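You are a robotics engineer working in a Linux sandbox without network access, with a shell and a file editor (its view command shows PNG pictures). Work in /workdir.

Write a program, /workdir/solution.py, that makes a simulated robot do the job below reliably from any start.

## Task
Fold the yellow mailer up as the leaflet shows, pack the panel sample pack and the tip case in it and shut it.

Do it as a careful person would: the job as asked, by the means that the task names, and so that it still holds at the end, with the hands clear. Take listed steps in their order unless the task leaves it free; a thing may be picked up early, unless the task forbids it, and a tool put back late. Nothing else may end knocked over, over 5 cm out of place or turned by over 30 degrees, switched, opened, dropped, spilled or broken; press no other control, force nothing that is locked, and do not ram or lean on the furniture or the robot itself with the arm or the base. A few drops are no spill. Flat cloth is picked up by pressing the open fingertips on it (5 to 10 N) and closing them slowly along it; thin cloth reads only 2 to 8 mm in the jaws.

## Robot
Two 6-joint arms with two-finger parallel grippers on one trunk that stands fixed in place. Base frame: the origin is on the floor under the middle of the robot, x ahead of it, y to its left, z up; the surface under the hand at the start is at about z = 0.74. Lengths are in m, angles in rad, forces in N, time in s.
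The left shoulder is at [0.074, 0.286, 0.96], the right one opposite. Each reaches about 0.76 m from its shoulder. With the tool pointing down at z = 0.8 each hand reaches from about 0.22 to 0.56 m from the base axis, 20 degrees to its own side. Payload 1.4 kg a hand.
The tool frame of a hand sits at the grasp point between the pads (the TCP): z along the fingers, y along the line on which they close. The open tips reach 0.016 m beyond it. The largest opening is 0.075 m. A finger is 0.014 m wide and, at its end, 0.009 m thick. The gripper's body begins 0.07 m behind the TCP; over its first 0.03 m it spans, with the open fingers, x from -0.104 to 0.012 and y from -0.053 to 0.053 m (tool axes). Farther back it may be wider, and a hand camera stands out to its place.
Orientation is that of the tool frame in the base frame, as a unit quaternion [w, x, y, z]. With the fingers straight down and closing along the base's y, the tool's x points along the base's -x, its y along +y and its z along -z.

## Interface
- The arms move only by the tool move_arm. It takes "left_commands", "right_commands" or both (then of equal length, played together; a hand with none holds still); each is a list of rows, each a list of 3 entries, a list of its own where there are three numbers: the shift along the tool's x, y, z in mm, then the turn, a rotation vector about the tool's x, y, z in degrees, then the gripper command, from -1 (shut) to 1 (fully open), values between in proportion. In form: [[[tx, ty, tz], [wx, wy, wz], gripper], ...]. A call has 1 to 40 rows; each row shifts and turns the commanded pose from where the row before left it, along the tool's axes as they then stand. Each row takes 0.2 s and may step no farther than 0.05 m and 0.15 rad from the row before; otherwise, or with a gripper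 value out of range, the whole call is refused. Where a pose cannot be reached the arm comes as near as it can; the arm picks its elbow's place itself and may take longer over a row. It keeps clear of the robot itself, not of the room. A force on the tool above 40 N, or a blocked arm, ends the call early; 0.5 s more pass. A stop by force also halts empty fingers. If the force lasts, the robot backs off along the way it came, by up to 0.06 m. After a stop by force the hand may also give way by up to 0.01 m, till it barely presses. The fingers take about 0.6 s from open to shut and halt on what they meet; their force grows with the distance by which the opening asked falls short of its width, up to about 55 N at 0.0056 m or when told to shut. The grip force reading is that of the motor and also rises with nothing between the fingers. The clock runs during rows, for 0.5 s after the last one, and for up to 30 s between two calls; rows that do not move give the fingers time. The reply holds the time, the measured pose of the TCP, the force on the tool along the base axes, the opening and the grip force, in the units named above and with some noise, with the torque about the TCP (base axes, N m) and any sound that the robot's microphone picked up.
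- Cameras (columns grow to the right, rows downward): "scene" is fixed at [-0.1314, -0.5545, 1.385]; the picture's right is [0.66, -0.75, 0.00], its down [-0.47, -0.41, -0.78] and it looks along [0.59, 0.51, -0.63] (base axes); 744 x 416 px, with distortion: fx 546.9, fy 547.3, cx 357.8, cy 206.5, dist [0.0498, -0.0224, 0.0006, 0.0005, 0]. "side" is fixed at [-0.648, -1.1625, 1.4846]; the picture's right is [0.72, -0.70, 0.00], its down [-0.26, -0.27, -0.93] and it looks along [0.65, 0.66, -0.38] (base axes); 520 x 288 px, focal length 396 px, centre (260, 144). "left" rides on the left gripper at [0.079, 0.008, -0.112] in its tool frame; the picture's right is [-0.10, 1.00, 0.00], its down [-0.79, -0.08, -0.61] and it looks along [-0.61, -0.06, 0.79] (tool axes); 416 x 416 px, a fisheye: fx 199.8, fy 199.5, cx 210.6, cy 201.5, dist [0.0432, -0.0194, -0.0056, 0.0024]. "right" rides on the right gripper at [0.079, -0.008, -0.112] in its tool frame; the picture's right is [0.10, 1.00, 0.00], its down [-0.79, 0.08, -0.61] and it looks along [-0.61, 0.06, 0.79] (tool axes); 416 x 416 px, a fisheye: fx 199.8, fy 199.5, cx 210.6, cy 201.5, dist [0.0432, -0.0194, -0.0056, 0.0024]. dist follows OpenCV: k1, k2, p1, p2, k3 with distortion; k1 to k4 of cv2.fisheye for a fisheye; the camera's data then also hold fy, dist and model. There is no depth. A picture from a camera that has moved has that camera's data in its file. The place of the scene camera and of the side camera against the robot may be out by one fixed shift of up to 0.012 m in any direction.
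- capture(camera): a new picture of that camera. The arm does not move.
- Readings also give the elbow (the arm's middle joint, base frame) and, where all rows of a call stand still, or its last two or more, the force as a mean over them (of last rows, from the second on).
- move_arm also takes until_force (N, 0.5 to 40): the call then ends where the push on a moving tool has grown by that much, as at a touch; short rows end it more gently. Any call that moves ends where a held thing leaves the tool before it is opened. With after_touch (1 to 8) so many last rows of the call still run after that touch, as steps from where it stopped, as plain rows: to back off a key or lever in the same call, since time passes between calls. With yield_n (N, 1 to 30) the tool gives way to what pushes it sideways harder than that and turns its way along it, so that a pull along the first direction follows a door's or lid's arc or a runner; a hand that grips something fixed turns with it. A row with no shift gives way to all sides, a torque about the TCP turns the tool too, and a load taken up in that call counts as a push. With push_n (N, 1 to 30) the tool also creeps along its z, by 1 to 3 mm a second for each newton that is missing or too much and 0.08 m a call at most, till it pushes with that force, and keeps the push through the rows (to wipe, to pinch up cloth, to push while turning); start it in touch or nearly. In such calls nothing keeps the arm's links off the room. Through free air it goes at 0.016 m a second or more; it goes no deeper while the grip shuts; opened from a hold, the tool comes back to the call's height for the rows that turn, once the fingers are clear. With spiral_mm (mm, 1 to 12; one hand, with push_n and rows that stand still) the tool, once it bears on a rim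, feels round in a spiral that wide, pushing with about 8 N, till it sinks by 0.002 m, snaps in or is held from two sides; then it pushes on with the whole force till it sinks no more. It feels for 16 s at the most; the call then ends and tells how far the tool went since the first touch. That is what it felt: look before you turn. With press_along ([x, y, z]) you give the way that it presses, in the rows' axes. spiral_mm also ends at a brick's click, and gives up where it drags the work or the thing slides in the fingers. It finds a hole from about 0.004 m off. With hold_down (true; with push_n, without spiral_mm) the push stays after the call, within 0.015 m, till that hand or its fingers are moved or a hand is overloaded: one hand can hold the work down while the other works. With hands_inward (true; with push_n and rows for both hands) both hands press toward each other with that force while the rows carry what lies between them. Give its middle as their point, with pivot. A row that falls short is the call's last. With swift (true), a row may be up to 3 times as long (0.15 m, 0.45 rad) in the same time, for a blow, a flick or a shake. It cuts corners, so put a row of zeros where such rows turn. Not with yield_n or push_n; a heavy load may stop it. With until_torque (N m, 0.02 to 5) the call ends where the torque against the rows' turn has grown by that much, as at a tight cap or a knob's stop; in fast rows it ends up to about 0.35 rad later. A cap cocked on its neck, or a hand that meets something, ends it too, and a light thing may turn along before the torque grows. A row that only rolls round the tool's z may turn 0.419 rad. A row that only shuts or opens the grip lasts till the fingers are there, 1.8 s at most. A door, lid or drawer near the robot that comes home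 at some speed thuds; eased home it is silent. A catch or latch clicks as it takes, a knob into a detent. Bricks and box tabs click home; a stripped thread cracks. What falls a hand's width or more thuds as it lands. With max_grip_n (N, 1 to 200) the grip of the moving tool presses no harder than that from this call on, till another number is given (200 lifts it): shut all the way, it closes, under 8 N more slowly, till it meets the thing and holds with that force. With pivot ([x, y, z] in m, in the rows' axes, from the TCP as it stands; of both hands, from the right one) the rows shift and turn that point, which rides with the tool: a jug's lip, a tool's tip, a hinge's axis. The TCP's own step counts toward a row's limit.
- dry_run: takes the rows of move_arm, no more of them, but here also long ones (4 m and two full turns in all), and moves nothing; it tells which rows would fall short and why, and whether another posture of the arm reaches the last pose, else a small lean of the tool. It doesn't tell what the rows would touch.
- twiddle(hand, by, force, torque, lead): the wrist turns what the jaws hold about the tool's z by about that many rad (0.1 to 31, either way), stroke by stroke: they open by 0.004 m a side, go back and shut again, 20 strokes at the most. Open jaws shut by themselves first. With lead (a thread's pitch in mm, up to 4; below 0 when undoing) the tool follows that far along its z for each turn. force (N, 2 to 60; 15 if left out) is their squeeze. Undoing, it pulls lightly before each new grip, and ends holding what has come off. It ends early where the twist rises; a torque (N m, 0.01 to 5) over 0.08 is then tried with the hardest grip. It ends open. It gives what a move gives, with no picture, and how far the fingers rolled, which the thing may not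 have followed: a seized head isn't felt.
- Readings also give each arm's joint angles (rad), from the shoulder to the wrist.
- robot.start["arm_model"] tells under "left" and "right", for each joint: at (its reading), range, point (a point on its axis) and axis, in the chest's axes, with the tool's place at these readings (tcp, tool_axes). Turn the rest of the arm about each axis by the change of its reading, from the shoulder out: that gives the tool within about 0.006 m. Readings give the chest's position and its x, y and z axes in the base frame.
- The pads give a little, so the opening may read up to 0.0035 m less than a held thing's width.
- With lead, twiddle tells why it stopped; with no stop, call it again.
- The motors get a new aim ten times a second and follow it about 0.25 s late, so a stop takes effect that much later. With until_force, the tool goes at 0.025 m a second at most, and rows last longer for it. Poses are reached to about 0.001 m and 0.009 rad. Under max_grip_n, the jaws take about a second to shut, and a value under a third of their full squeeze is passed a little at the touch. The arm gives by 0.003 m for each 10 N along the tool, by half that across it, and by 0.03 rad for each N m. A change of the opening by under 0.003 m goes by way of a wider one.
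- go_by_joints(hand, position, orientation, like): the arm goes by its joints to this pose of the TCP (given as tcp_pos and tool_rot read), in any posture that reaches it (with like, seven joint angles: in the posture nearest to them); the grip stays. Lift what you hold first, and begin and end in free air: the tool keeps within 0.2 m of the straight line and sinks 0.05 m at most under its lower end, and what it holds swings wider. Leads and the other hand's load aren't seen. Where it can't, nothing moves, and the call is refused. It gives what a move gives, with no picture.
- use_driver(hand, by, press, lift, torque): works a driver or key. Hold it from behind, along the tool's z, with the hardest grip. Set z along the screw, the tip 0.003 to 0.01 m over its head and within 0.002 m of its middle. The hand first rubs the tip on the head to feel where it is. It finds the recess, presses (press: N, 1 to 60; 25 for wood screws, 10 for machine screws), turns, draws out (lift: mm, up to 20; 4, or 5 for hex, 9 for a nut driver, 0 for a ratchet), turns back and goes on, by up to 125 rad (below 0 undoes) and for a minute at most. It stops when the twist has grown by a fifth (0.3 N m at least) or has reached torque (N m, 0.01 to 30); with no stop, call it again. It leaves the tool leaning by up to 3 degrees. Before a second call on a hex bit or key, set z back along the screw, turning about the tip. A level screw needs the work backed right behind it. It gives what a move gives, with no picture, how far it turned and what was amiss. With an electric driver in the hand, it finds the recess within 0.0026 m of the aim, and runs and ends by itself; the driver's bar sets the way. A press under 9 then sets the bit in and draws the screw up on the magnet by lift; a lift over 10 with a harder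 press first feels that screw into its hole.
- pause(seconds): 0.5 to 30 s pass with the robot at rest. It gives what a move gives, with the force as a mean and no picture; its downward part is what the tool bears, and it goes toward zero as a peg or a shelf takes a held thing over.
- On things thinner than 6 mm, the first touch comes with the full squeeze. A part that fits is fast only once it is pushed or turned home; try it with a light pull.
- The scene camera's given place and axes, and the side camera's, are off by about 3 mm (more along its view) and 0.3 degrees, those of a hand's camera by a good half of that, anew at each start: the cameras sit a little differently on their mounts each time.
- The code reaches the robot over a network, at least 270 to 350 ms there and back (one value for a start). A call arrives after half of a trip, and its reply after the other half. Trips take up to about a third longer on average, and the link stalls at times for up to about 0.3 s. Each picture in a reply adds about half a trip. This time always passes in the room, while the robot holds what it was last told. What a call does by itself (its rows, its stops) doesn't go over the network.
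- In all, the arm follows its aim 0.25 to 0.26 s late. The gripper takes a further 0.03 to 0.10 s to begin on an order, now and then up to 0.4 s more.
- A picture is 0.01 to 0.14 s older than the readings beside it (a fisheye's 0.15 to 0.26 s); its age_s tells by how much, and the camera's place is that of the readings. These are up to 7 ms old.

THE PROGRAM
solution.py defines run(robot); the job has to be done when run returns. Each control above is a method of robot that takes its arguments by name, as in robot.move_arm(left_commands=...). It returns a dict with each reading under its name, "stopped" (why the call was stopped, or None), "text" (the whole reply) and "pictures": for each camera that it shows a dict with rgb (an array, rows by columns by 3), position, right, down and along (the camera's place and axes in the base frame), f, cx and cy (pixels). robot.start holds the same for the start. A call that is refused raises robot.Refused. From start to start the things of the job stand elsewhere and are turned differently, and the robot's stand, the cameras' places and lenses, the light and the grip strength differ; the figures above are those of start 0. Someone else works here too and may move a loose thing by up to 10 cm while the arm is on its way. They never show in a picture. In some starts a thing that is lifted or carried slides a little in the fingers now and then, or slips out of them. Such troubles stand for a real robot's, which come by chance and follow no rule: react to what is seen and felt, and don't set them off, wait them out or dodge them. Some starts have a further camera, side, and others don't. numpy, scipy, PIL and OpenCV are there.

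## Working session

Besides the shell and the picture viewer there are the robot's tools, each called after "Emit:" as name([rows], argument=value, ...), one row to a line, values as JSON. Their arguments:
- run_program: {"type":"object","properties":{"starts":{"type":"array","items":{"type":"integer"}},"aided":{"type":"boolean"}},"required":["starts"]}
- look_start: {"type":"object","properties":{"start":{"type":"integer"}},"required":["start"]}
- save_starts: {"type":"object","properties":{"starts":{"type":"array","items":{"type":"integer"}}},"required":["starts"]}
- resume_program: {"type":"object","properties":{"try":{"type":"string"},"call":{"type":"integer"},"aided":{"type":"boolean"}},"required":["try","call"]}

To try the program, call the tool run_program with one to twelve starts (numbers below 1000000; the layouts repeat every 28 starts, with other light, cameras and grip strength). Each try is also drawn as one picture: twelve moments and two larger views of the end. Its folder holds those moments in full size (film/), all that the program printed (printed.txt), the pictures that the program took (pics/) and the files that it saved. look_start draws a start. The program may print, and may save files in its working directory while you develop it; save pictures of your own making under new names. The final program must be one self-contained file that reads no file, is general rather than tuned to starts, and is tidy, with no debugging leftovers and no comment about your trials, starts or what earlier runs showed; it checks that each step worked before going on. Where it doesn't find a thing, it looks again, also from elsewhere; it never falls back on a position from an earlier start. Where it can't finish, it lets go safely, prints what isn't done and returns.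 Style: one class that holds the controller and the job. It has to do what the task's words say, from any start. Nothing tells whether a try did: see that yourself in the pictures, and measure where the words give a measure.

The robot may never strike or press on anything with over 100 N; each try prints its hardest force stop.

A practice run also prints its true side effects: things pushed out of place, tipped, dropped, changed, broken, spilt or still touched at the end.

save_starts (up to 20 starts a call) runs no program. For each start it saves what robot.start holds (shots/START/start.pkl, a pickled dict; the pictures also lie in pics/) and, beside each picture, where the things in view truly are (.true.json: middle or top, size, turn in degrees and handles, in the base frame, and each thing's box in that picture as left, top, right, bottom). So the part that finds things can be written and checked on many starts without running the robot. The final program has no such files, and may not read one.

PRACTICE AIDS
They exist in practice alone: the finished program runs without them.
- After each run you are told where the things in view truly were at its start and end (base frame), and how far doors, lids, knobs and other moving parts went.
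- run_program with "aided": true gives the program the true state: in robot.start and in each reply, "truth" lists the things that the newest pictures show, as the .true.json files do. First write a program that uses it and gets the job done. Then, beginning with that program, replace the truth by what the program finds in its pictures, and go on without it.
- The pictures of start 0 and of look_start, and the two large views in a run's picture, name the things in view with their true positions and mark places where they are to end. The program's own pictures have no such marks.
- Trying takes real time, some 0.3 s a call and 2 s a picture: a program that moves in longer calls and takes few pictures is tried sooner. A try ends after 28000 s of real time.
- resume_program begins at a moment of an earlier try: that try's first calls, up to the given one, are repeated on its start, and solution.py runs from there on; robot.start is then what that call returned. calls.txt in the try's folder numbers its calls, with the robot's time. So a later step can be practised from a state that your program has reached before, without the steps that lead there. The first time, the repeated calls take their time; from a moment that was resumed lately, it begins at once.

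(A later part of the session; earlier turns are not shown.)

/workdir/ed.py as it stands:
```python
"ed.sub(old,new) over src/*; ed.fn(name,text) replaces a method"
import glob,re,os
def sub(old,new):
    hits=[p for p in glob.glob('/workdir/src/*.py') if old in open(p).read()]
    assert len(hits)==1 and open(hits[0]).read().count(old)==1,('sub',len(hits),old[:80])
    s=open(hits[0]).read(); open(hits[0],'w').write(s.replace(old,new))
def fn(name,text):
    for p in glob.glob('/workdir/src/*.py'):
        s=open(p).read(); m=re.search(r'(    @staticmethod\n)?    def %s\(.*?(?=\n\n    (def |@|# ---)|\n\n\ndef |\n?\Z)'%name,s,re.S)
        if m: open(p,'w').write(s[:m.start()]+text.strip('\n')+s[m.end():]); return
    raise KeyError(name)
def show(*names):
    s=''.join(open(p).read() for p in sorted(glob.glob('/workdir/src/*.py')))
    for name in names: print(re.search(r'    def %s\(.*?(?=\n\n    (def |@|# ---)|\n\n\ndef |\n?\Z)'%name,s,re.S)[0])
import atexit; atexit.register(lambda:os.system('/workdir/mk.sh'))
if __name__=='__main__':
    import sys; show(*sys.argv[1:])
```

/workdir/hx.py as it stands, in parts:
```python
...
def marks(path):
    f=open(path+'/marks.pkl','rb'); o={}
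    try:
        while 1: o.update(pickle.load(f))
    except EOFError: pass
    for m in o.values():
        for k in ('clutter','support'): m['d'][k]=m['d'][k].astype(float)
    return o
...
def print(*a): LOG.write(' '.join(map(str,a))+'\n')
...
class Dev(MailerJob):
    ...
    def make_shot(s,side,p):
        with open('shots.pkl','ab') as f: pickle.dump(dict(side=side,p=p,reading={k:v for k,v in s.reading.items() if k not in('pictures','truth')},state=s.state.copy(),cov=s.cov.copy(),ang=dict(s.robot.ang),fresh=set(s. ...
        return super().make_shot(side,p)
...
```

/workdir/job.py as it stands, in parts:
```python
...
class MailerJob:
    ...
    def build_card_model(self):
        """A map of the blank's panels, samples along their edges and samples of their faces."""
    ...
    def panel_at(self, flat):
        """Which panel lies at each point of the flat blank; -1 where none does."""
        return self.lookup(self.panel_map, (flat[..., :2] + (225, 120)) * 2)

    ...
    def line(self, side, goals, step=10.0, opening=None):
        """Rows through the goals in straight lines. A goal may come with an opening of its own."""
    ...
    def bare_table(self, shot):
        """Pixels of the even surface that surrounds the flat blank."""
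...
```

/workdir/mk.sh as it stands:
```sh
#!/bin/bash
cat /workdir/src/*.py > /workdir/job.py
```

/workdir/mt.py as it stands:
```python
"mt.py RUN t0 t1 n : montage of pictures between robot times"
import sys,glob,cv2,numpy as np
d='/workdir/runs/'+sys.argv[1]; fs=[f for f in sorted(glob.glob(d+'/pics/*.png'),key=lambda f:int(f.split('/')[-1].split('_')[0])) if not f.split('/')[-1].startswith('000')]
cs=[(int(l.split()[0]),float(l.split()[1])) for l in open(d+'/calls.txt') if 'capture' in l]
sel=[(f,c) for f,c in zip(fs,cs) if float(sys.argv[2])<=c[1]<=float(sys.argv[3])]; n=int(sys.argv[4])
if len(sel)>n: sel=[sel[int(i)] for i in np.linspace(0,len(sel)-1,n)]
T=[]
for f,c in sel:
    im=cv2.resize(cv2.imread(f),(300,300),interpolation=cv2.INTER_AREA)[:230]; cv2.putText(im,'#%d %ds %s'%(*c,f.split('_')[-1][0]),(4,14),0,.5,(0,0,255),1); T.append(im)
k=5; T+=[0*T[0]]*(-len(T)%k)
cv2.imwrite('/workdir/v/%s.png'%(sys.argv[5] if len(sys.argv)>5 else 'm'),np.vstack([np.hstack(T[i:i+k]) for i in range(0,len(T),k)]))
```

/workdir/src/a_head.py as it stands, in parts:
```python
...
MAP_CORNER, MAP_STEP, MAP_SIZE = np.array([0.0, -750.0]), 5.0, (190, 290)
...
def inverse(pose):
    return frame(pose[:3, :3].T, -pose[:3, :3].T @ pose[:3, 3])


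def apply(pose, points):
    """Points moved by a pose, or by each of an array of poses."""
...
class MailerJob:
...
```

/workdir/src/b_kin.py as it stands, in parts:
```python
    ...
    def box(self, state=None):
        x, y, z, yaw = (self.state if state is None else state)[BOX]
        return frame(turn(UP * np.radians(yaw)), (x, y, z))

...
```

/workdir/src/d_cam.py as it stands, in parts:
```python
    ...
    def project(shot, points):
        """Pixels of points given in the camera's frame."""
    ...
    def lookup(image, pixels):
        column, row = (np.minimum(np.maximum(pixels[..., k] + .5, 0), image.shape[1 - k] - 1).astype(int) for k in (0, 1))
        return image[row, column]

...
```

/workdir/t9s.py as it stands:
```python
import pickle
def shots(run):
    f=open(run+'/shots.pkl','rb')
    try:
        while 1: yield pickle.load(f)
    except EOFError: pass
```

View /workdir/v/a.png

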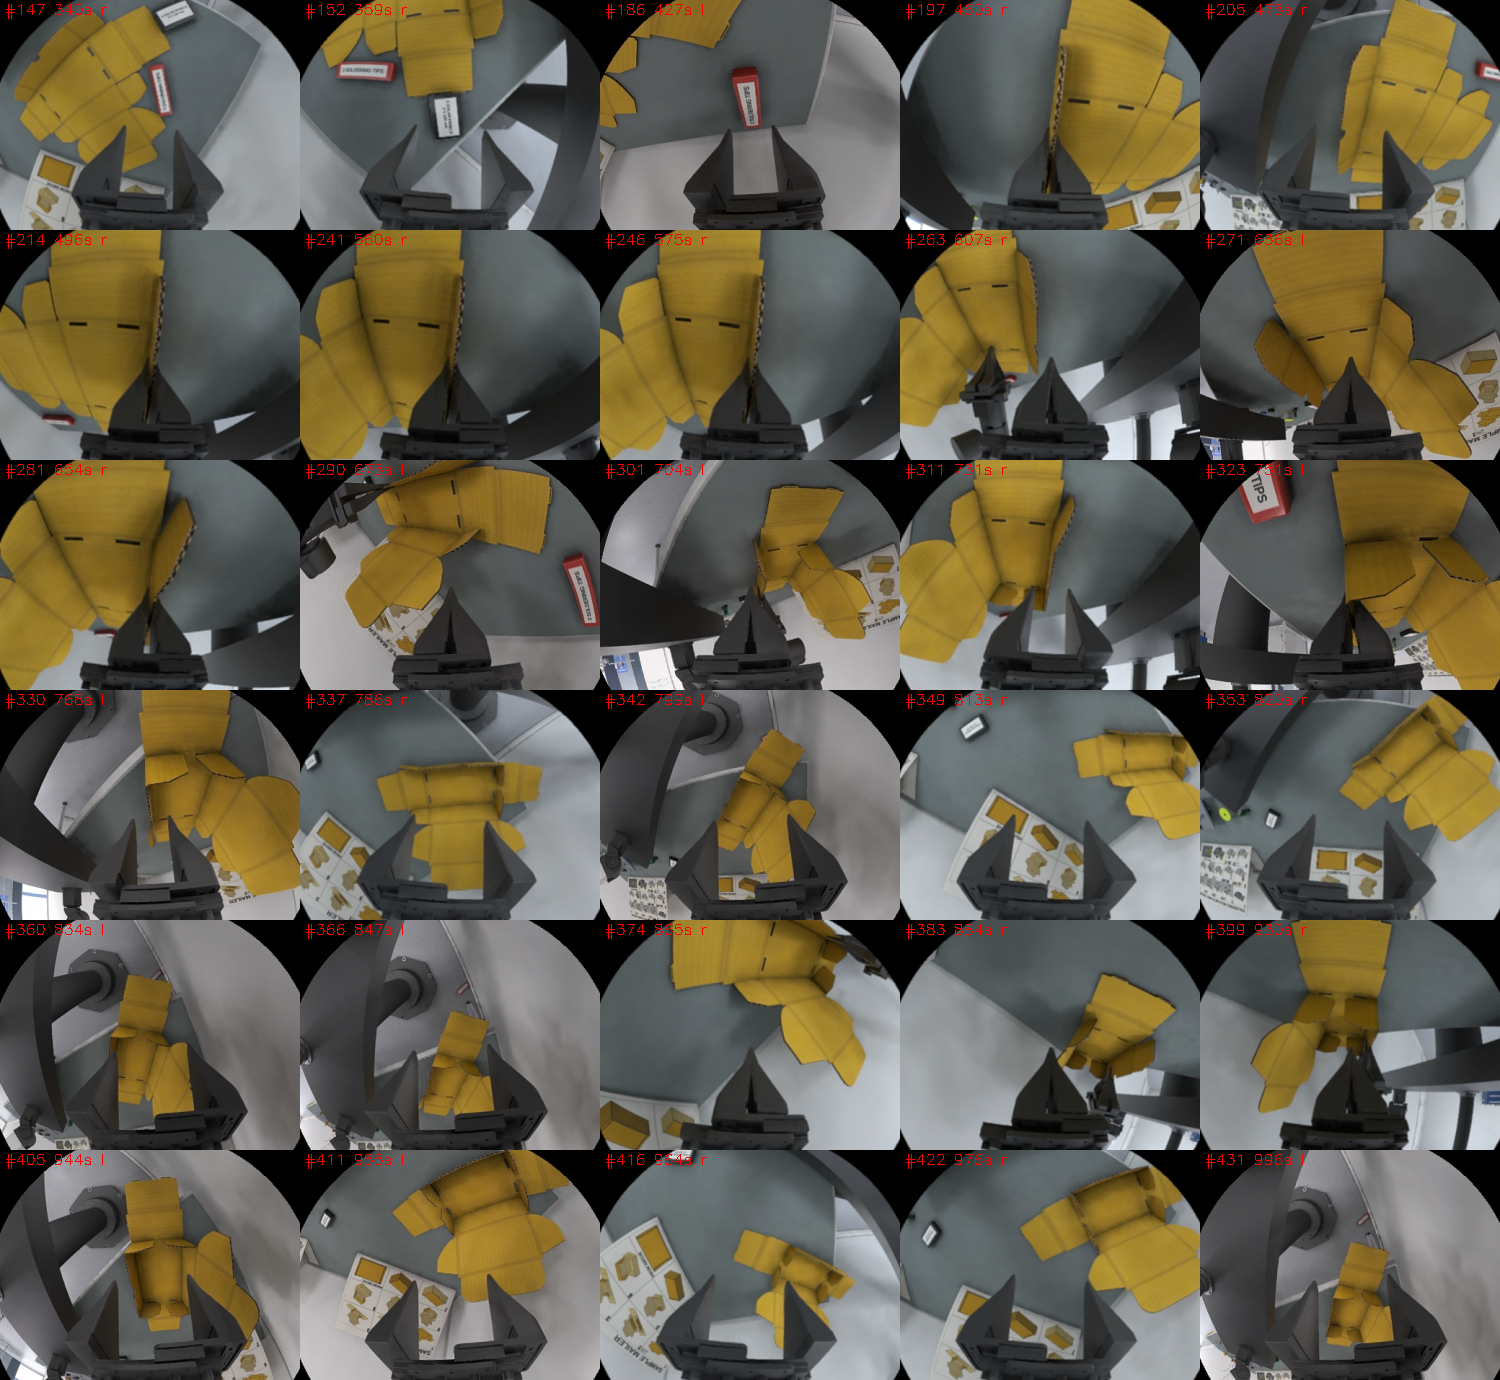

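View /workdir/v/b.png

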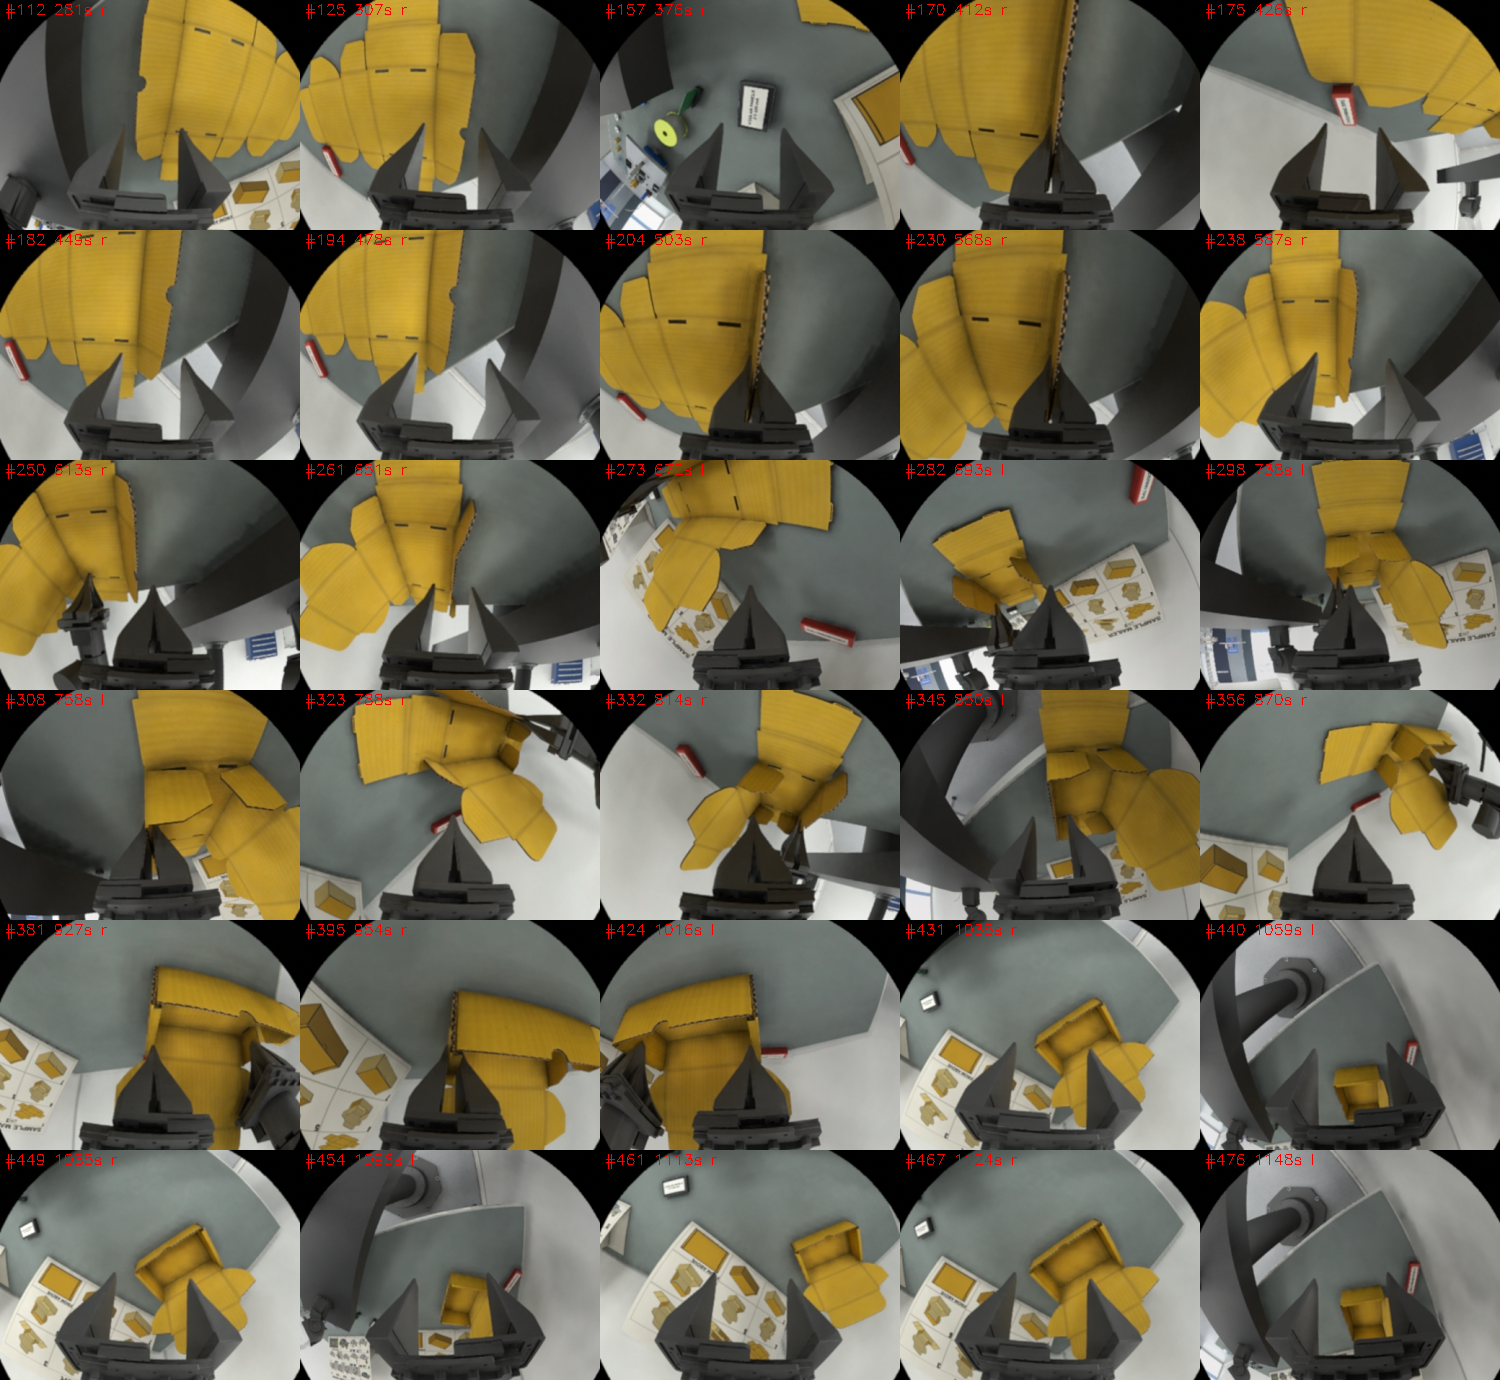

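```bash
cd /workdir && python3 mt.py 098_start86 670 790 20 a; sed -n '311,336p' runs/098_start86/calls.txt | tr '\n' ';'; grep -n "def snap" -A12 src/d_cam.py; sed -n '/^class MailerJob/,$p' src/a_head.py; sed -n 1,12p src/b_kin.py; grep -n "clicks" src/*; cat > t8.py <<'E'
from hx import *
from t9s import shots
T=[]
for run in ('093_start55','093_start54','093_start46','093_start48'):
    m=marks('runs/'+run); d=Dev.__new__(Dev); d.__dict__.update(m['rfw']['d']); d.build_card_model()
    sh=[]
    for s in shots('runs/'+run):
        if s['n']>=m['rfw']['n']: break
        d.reading=s['reading']; d.mounts=s['mounts']; sh.append(MailerJob.make_shot(d,s['side'],s['p']))
    d.state=m['rfw']['d']['state']
    cells=d.cells(); bare,looks=np.zeros((2,*cells.shape[:2])); col=np.zeros((*cells.shape[:2],3))
    for shot in sh:
        camera=d.camera(shot); steep=camera[2,3]-cells[...,2]>.42*np.linalg.norm(cells-camera[:3,3],axis=-1)
        pixels=d.project(shot,apply(inverse(camera),cells))
        bare+=d.lookup(d.bare_table(shot),pixels)&steep; looks+=~d.lookup(shot['hidden'],pixels)&steep
    im=np.zeros((*cells.shape[:2],3),'u1'); im[...,1]=255*np.clip(bare/np.maximum(looks,1),0,1); im[...,2]=200*(d.clutter<0); im[...,0]=120*(d.support>0)
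    im[d.panel_at(apply(inverse(d.box()),cells))>=0]=(0,200,255)
    im=cv2.resize(im,None,fx=3,fy=3,interpolation=0)
    for k,t in m['end']['things'].items():
        if 'mailer' not in k:
            p=((np.array(t['centre'][:2])*1000-MAP_CORNER)/MAP_STEP*3).astype(int); cv2.circle(im,tuple(map(int,p)),4,(255,255,255),-1)
    cv2.line(im,(141,174),(141,726),(255,255,255)); cv2.line(im,(0,174),(141,174),(255,255,255))
    T.append(im[:620,:390])
    print(run,{k:(np.round(np.array(t['centre'][:2])*1000).astype(int).tolist(),t.get('size')) for k,t in m['end']['things'].items() if 'mailer' not in k and t['centre'][1]>-.56})
cv2.imwrite('v/b.png',np.hstack(T))
E
python3 t8.py
```

```text
311 731.5 s capture;312 736.0 s move_arm;313 737.7 s move_arm;314 738.0 s capture;315 741.1 s move_arm;316 742.1 s move_arm;317 743.2 s move_arm;318 745.0 s move_arm;319 745.3 s capture;320 748.1 s move_arm;321 750.6 s move_arm;322 751.6 s move_arm;323 751.9 s capture;324 757.7 s move_arm;325 759.9 s move_arm;326 761.4 s move_arm;327 761.7 s capture;328 765.9 s move_arm;329 768.1 s move_arm;330 768.4 s capture;331 774.4 s move_arm;332 774.7 s capture;333 777.3 s move_arm;334 777.7 s capture;335 782.8 s move_arm;336 786.6 s move_arm;4:    def snap(self, side):
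5-        return self.make_shot(side, self.robot.capture(camera=HAND[side])["pictures"][HAND[side]])
6-
7-    def make_shot(self, side, picture):
8-        """A hand camera's picture with all that is needed to measure in it."""
9-        joints = self.joints(side)
10-        axes = Rotation.from_matrix(np.c_[picture["right"], picture["down"], picture["along"]]).as_matrix()
11-        self.mounts[side].append(inverse(self.forward(side, joints)) @ frame(axes, np.array(picture["position"]) * 1000))
12-        rgb = picture["rgb"].astype("f4")
13-        shot = {"side": side, "joints": joints, "torques": self.weight_torques(side, joints), "rgb": rgb,
14-                "lens": picture, "mount": self.mount(side), "error": np.zeros(6)}
15-        shot["hidden"] = self.robot_mask(shot)
16-        chroma = np.minimum(rgb[..., 0], rgb[..., 1]) - rgb[..., 2]
class MailerJob:
    def __init__(self, robot):
        self.robot = robot
        self.reading = robot.start
        self.arms = {side: self.read_arm(robot.start["arm_model"][name]) for side, name in HAND.items()}
        self.command = {side: self.forward(side, self.joints(side)) for side in HAND}
        self.opening = {side: 75.0 for side in HAND}
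        self.lead = {side: np.zeros(3) for side in HAND}
        self.mounts = {side: [] for side in HAND}
        self.walls, self.items, self.sizes, self.table_colour = [], {}, dict(ITEMS), {}
        self.holding, self.packed, self.locked, self.moves, self.clicks = {}, set(), set(), dict.fromkeys(ITEMS, 0), 0
        self.explored, self.tried, self.setbacks, self.last_seen, self.freed = False, Counter(), [], {}, False
        self.clutter = self.support = np.full(MAP_SIZE[::-1], 300.0)
        self.build_card_model()
        self.forget()

    def forget(self):
        """Begin the estimate of the arms' errors and of the blank's place anew."""
        self.state = np.zeros(FOLD + len(PANELS))
        self.state[BOX] = 400, -50, TABLE_GUESS, 0
        self.cov = np.diag(np.square(ARM_SPREAD * 2 + SHOT_SPREAD + [100, 100, 8, 50] + [.3] * len(PANELS)))

    # ------------------------------------------------------------------ kinematics

    def read_arm(self, model):
        chest = frame(np.array(self.reading["chest axes"]).T, np.array(self.reading["chest position"]) * 1000)
        axes = np.array(model["axis"])[JOINTS] @ chest[:3, :3].T
        hand = frame(Rotation.from_matrix(np.array(model["tool_axes"]).T).as_matrix(), np.array(model["tcp"]) * 1000)
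        return {"zero": np.array(model["at"])[JOINTS], "range": np.array(model["range"])[JOINTS],
                "points": apply(chest, np.array(model["point"])[JOINTS] * 1000),
                "axes": axes / np.linalg.norm(axes, axis=1)[:, None], "hand": chest @ hand}

    def linkage(self, side, poses):
src/a_head.py:209:        self.holding, self.packed, self.locked, self.moves, self.clicks = {}, set(), set(), dict.fromkeys(ITEMS, 0), 0
src/e_move.py:36:            self.clicks += text.count("click")
src/f_zfold.py:201:        self.clicks, curl = 0, self.angle(names[1]) + self.angle(names[2])
src/f_zfold.py:285:        if self.clicks:
src/f_zfold.py:289:        top, spread = (88, 3) if self.clicks else (74, 8)
093_start55 {'panel sample pack': ([410, -143], [0.066, 0.044, 0.018]), 'tip case': ([460, -149], [0.104, 0.026, 0.017]), 'leaflet': ([588, -389], [0.42, 0.193, 0.265]), 'driver card': ([185, -444], [0.04, 0.012, 0.04]), 'brake nut': ([117, -371], [0.025, 0.025, 0.014]), 'wire spool': ([124, -477], [0.056, 0.054, 0.034]), 'pressure washer': ([46, -414], [0.026, 0.025, 0.008])}
093_start54 {'panel sample pack': ([398, -160], [0.066, 0.044, 0.018]), 'tip case': ([453, -151], [0.104, 0.026, 0.017]), 'leaflet': ([584, -426], [0.42, 0.193, 0.265]), 'driver card': ([120, -495], [0.04, 0.012, 0.04]), 'wire spool': ([53, -548], [0.056, 0.054, 0.034]), 'brake nut': ([46, -442], [0.025, 0.025, 0.014]), 'pressure washer': ([-25, -484], [0.026, 0.025, 0.008])}
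093_start46 {'panel sample pack': ([384, -157], [0.066, 0.044, 0.018]), 'tip case': ([431, -151], [0.104, 0.026, 0.017]), 'driver card': ([156, -460], [0.04, 0.012, 0.04]), 'brake nut': ([81, -407], [0.025, 0.025, 0.014]), 'leaflet': ([579, -413], [0.42, 0.193, 0.265]), 'wire spool': ([88, -513], [0.056, 0.054, 0.034]), 'pressure washer': ([11, -449], [0.026, 0.025, 0.008])}
093_start48 {'panel sample pack': ([386, -233], [0.066, 0.044, 0.018]), 'tip case': ([439, -238], [0.104, 0.026, 0.017]), 'driver card': ([152, -531], [0.04, 0.012, 0.04]), 'pressure washer': ([11, -520], [0.026, 0.025, 0.008]), 'brake nut': ([81, -477], [0.025, 0.025, 0.014])}
```

View /workdir/v/a.png

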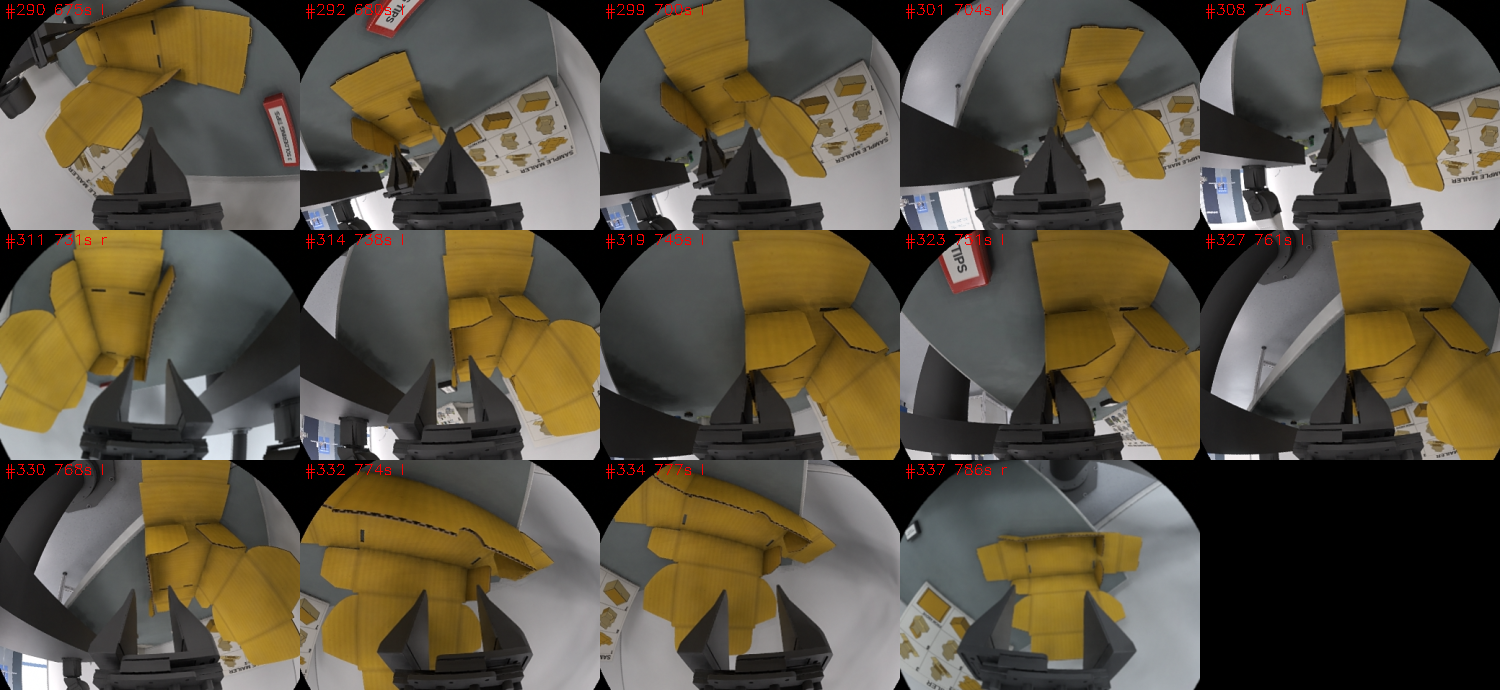

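View /workdir/v/b.png

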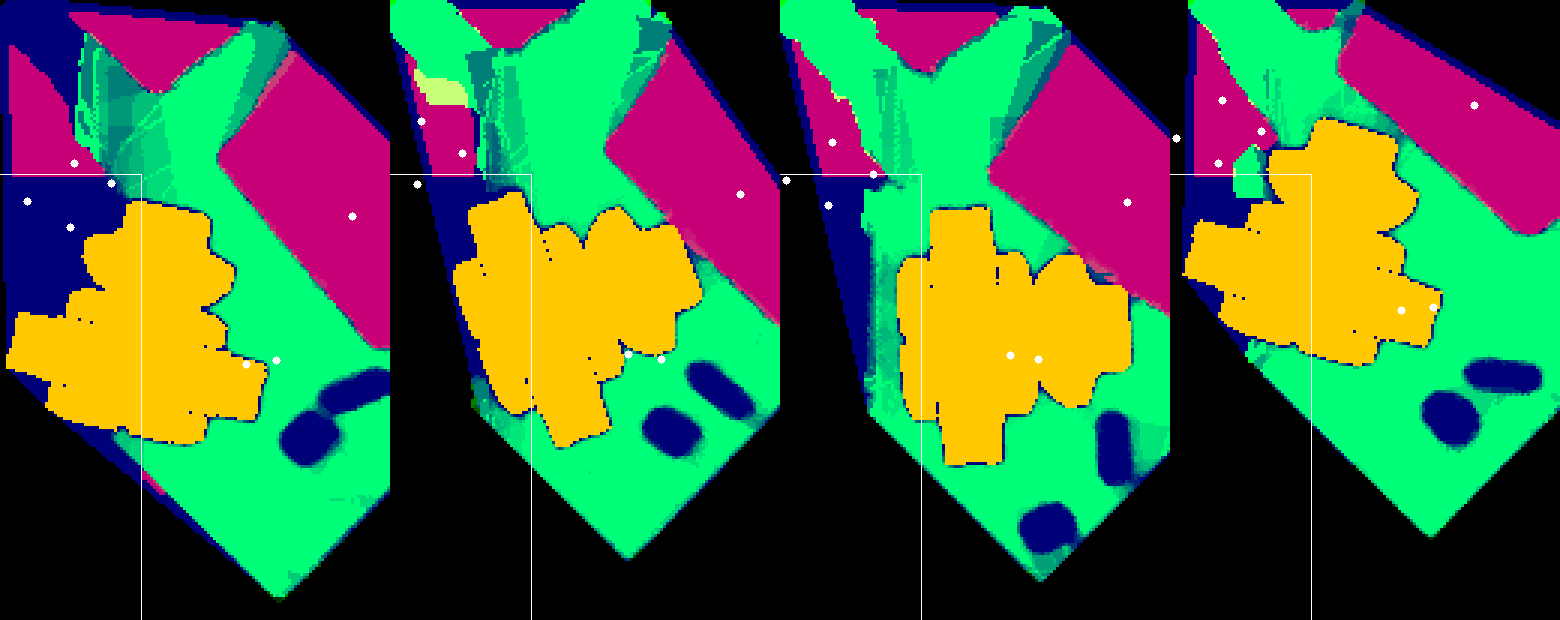

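```bash
cd /workdir && ls src && wc -l src/* final.py && python3 ed.py roll_side seat_side pinch_side rolled
```

```text
a_head.py
b_kin.py
c_card.py
d_cam.py
e_move.py
e_plan.py
f_hold.py
f_zfold.py
g_pack.py
z_tail.py
   219 src/a_head.py
   106 src/b_kin.py
    78 src/c_card.py
   290 src/d_cam.py
   220 src/e_move.py
   337 src/e_plan.py
   421 src/f_hold.py
   402 src/f_zfold.py
   203 src/g_pack.py
    76 src/z_tail.py
  2312 final.py
  4664 total
    def roll_side(self, side):
        """Raise a side flap, bend it over the ears, pinch it together and press its tabs into their slots."""
        jaws, names = partial(self.roll_jaws, side), [part + END[side] for part in ("outer", "top", "inner")]
        self.bring("roll", side, -side)
        self.park(side)
        self.take(-side, "wall" if -side in self.locked else "ear")
        self.clicks, curl = 0, self.angle(names[1]) + self.angle(names[2])
        if self.rolled(side):
            self.approach(side, jaws(96, 85, 0, 44, 1)[0], 44, *names)
            self.move(side, jaws(96, 85, 0, 44, 1), jaws(95, 42, 5, 43, 1))
        else:
            (self.raise_curled if curl > 80 else self.raise_flap)(side)
            self.move(side, jaws(90, 50, 35, 34, 1), jaws(89, 44, 20, 42, 1), step=4)
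            self.note("over", side, -side * self.width(side) / 2)
            self.move(side, jaws(89, 36, 6, 38, 1), step=4)
        for _ in range(4):
            self.pinch_side(side)
            if self.rolled(side):
                self.seat_side(side)
            if side in self.locked or not self.rolled(side):
                return
            self.move(side, jaws(96, 85, 0, 44, 1))
            self.move(side, jaws(95, 42, 5, 43, 1))
    def seat_side(self, side):
        """Press on a rolled side wall; it is locked once its tabs have clicked into the slots."""
        above = lambda z: self.at((side * 82.5, -8, z), -90, (0, -33))
        self.move(side, (above(85), 0), above(71))
        self.settle(side, above(71))
        self.touch_down(side, 18)
        self.note("seated", side)
        self.rise(side, 85)
        if self.clicks:
            self.locked.add(side)
            for name in ("front", "back", "front ear" + END[side], "back ear" + END[side]):
                self.expect(name, 90, 2)
        top, spread = (88, 3) if self.clicks else (74, 8)
        self.watch(side, {"outer" + END[side]: (90, 2), "top" + END[side]: (top, spread), "inner" + END[side]: (180 - top, spread)})
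    def pinch_side(self, side):
        """Pinch a rolled side wall together, and draw it downward while letting go."""
        jaws = partial(self.roll_jaws, side)
        self.move(side, jaws(89, 22, 0, 34, 1), jaws(89, 14, 0, 32, 1), step=3)
        self.rebase(side)
        self.move(side, jaws(89.5, 13, 0, 20, 1), jaws(89.5, 13, 0, 10, 1), step=1.5, max_grip_n=200)
        self.stay(side, 8, 0)
        self.note("pinched", side)
        self.move(side, *[(jaws(89.5, z, 0, 10, 1)[0], opening) for z, opening in ((6, 0), (5, 5), (-1, 10), (8, 14))], step=1)
        self.move(side, jaws(89.5, 13, 0, 28, 1), step=1.5)
        self.rise(side, 85)
        self.watch(side, {"outer" + END[side]: (90, 3), "top" + END[side]: (78, 8), "inner" + END[side]: (102, 8)}, 5)
    def rolled(self, side):
        return self.angle("outer" + END[side]) > 70 and self.angle("top" + END[side]) + self.angle("inner" + END[side]) > 165
```

```bash
cd /workdir && python3 ed.py clear_way bring carry stage pack
```

```text
    def clear_way(self, step, side, way):
        """Put aside an item that lies in the box's way or in a step's, or else give that part of the way which is free."""
        card = self.footprint(1)
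        for count in [len(way)] + [len(way) // share for share in (2, 4) if len(way) >= 2 * share]:
            needed = [apply(planar(*place), card) for place in way[2:count]]
            last = self.step_points(step, side, 1) if count == len(way) else card
            needed = np.vstack(needed + [apply(planar(*[self.state[BOX], *way][count]), last)])
            busy = self.distances(np.vstack([needed, apply(self.box(), card)]))
            blocking = [name for name in self.items if self.item_room(needed, *set(ITEMS) - {name}).min() < 5]
            awkward = [name for name in self.items if step == "book" and not self.moves[name] and name not in blocking
                       and self.best_grip(name, True, "mailer")[0] < 3 < self.best_grip(name, False)[0]]
            if any(self.stage(name, busy) for name in blocking + awkward if self.moves[name] < 5):
                return None
            if not blocking:
                return way[:count]
        return way
    def bring(self, step, side, favourite=None, load=None, regrip=True):
        """Slide the box to where there is room for a step, if need be by one grip after another and with items put aside."""
        def judge(places):
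            away = np.abs(wrap(places[:, 3] + 90))
            costs = 3000 + 10 * away
            if (away < 66).any():
                costs[away < 66] = self.fitness(step, side, places[away < 66], load)[1]
            return costs

        def uncovered(hand, grip, places):
            ease = self.ease(hand, planar(*places.T) @ self.grip_poses("front", *grip[1:])[-1])
            return 40 * np.maximum(12 - self.beam_room(places), 0) + 40 * np.maximum(6 - ease, 0)

        carried = 0
        for _ in range(9):
            if self.tried["search"] < 3:
                self.tried["search"] += not self.find_items()
            cost, regrip = judge(self.state[BOX][None])[0], regrip or not self.holding
            plans = [(cost + 25 - 50 * carried, 0, (), [])]
            usable = [(hand, grip) for hand, grip in self.grips()
                      if self.holding.get(hand) == grip or regrip and self.grip_room(hand, grip, self.box()) > 0]
            for hand, grip in usable * int(cost > 30):
                price, way = self.route(hand, grip, partial(uncovered, hand, grip) if grip[0] == "low front" else judge)
                plans += [(price + 25 * (self.holding.get(hand) != grip) + 25 * (hand != favourite), hand, grip, way)] * bool(way)
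            price, hand, grip, way = min(plans)
            if cost > 330 and regrip and self.grips() and (not usable or usable[0][1][0] == "low front" and price > 400):
                self.shove()
                continue
            free = way if step == "pack" else self.clear_way(step, side, way)
            if free is None:
                continue
            if not way:
                break
            self.take(hand, *grip)
            self.carry(hand, free)
            if grip[0] != "low front":
                carried += len(free) == len(way)
            elif len(free) == len(way):
                self.holding[hand] = "front", *grip[1:]
                self.turn_front(hand, 90)
        self.note("room %s %.0f %s" % (step, self.fitness(step, side, self.state[BOX][None], load)[0][0], self.state[BOX].round()))
    def carry(self, side, way):
        """Slide the box, which the hand holds, through places (x, y, z, yaw). If it catches, it forces the jaws open."""
        self.park(-side)
        self.rebase(side)
        hold, places, width = inverse(self.box()) @ self.true_pose(side), np.vstack([self.state[BOX], *way]), self.width(side)
        places[:, 3] = np.unwrap(places[:, 3], period=360)
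        places[1:-1] = (places[:-2] + 2 * places[1:-1] + places[2:]) / 4
        goals = [raised(planar(*place), 4) @ hold for place in places] + [planar(*places[-1]) @ hold]
        for first in range(0, len(goals), 3):
            self.move(side, *goals[first:first + 3], step=12)
            if self.width(side) > width + 3:
                self.tried["blocked"] += 1
                self.move(side, *goals[first:first + 2][::-1], planar(*places[max(first - 1, 0)]) @ hold, step=12)
                self.placed(side, hold)
                raise Mishap("the mailer has caught on something")
        self.placed(side, hold)
    def stage(self, name, busy):
        """Put an item where it is out of the way and easy to take. Tells whether it was moved."""
        least = max(3 - 4 * self.tried[name], -9)
        if self.best_grip(name, False)[0] < least:
            self.moves[name] += 1
            self.rake(name)
            return True
        places = lattice(np.arange(200, 620, 15), np.arange(-480, 320, 15), self.state[BOX][2], np.arange(0, 360, 20)).reshape(-1, 4)
        spots, plans = planar(*places[(self.mapped(busy, places) > 20) & (self.mapped(self.support, places) > 15)].T), []
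        merits = self.spot_merit(name, spots, busy)
        spots, merits = spots[merits > 0], merits[merits > 0]
        merits = (np.minimum(merits, 20) + np.minimum(self.mapped(busy, spots[:, :3, 3]), 130) / 6
                  - np.linalg.norm(spots[:, :3, 3] - self.items[name][:3, 3], axis=1) / 50)
        for side in HAND:
            room, _, grip = self.best_grip(name, False, hands=[side])
            order = np.argsort(-merits)[:3000 * (room >= least)]
            clear = np.minimum(self.ease(side, spots[order] @ grip), self.ease(side, raised(spots[order] @ grip @ frame(place=(0, 0, -50)), 20)))
            for index in order[clear > 6][:200]:
                down, opening = spots[index] @ grip, self.sizes[name][1] + 16
                over = np.array([down, raised(down, 50), down @ frame(place=(0, 0, -60)), raised(down, 110)])
                if self.hand_room(side, down, opening, name) > 4 and self.hand_room(side, over, opening, *ITEMS).min() > 22:
                    plans.append((merits[index] + min(room, 10), side, grip, spots[index]))
                    break
        if plans:
            self.note("stage %s %.0f %s" % (name, max(plans)[0], max(plans)[3][:2, 3]))
            _, side, grip, spot = max(plans)
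            self.moves[name] += 1
            self.pick(name, side, grip)
            self.travel(side, raised(spot @ grip, 50))
            self.check_hold(side)
            self.items[name] = spot
            self.set_down(side, raised(spot @ grip, 1), 60, 16)
            self.sight_item(side, name)
        return bool(plans)
    def pack(self, name):
        if not self.find_items() and name not in self.items:
            raise Mishap(f"the {name} is not in sight")
        if self.inside(self.items[name], name):
            return self.packed.add(name)
        room, side, grip = self.best_grip(name, True, "mailer")
        if room >= 3:
            self.bring("pack", side, load=(name, grip))
        for side in HAND:
            self.park(side)
        room, side, grip = self.best_grip(name, True)
        if room < 3 and self.stage(name, self.distances(apply(self.box(), self.footprint(1))) - 70):
            return
        berths, rooms = self.berths(side, name, grip, self.box())
        berth = berths[rooms.argmax()]
        self.pick(name, side, grip)
        self.rise(side, 100)
        self.approach(side, self.box() @ berth @ frame(place=(0, 0, -92)), 0)
        self.check_hold(side)
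        self.items[name] = self.box() @ planar(*BERTHS[name][0][:2], CARD, 0)
        self.set_down(side, self.box() @ berth, 105, 8)
        self.stay(side, 3, 75)
        self.watch(side)
        self.sight_item(side, name)
        self.note("packed %s" % (inverse(self.box()) @ self.items[name])[:2, 3].round())
        if self.inside(self.items[name], name):
            self.packed.add(name)
```

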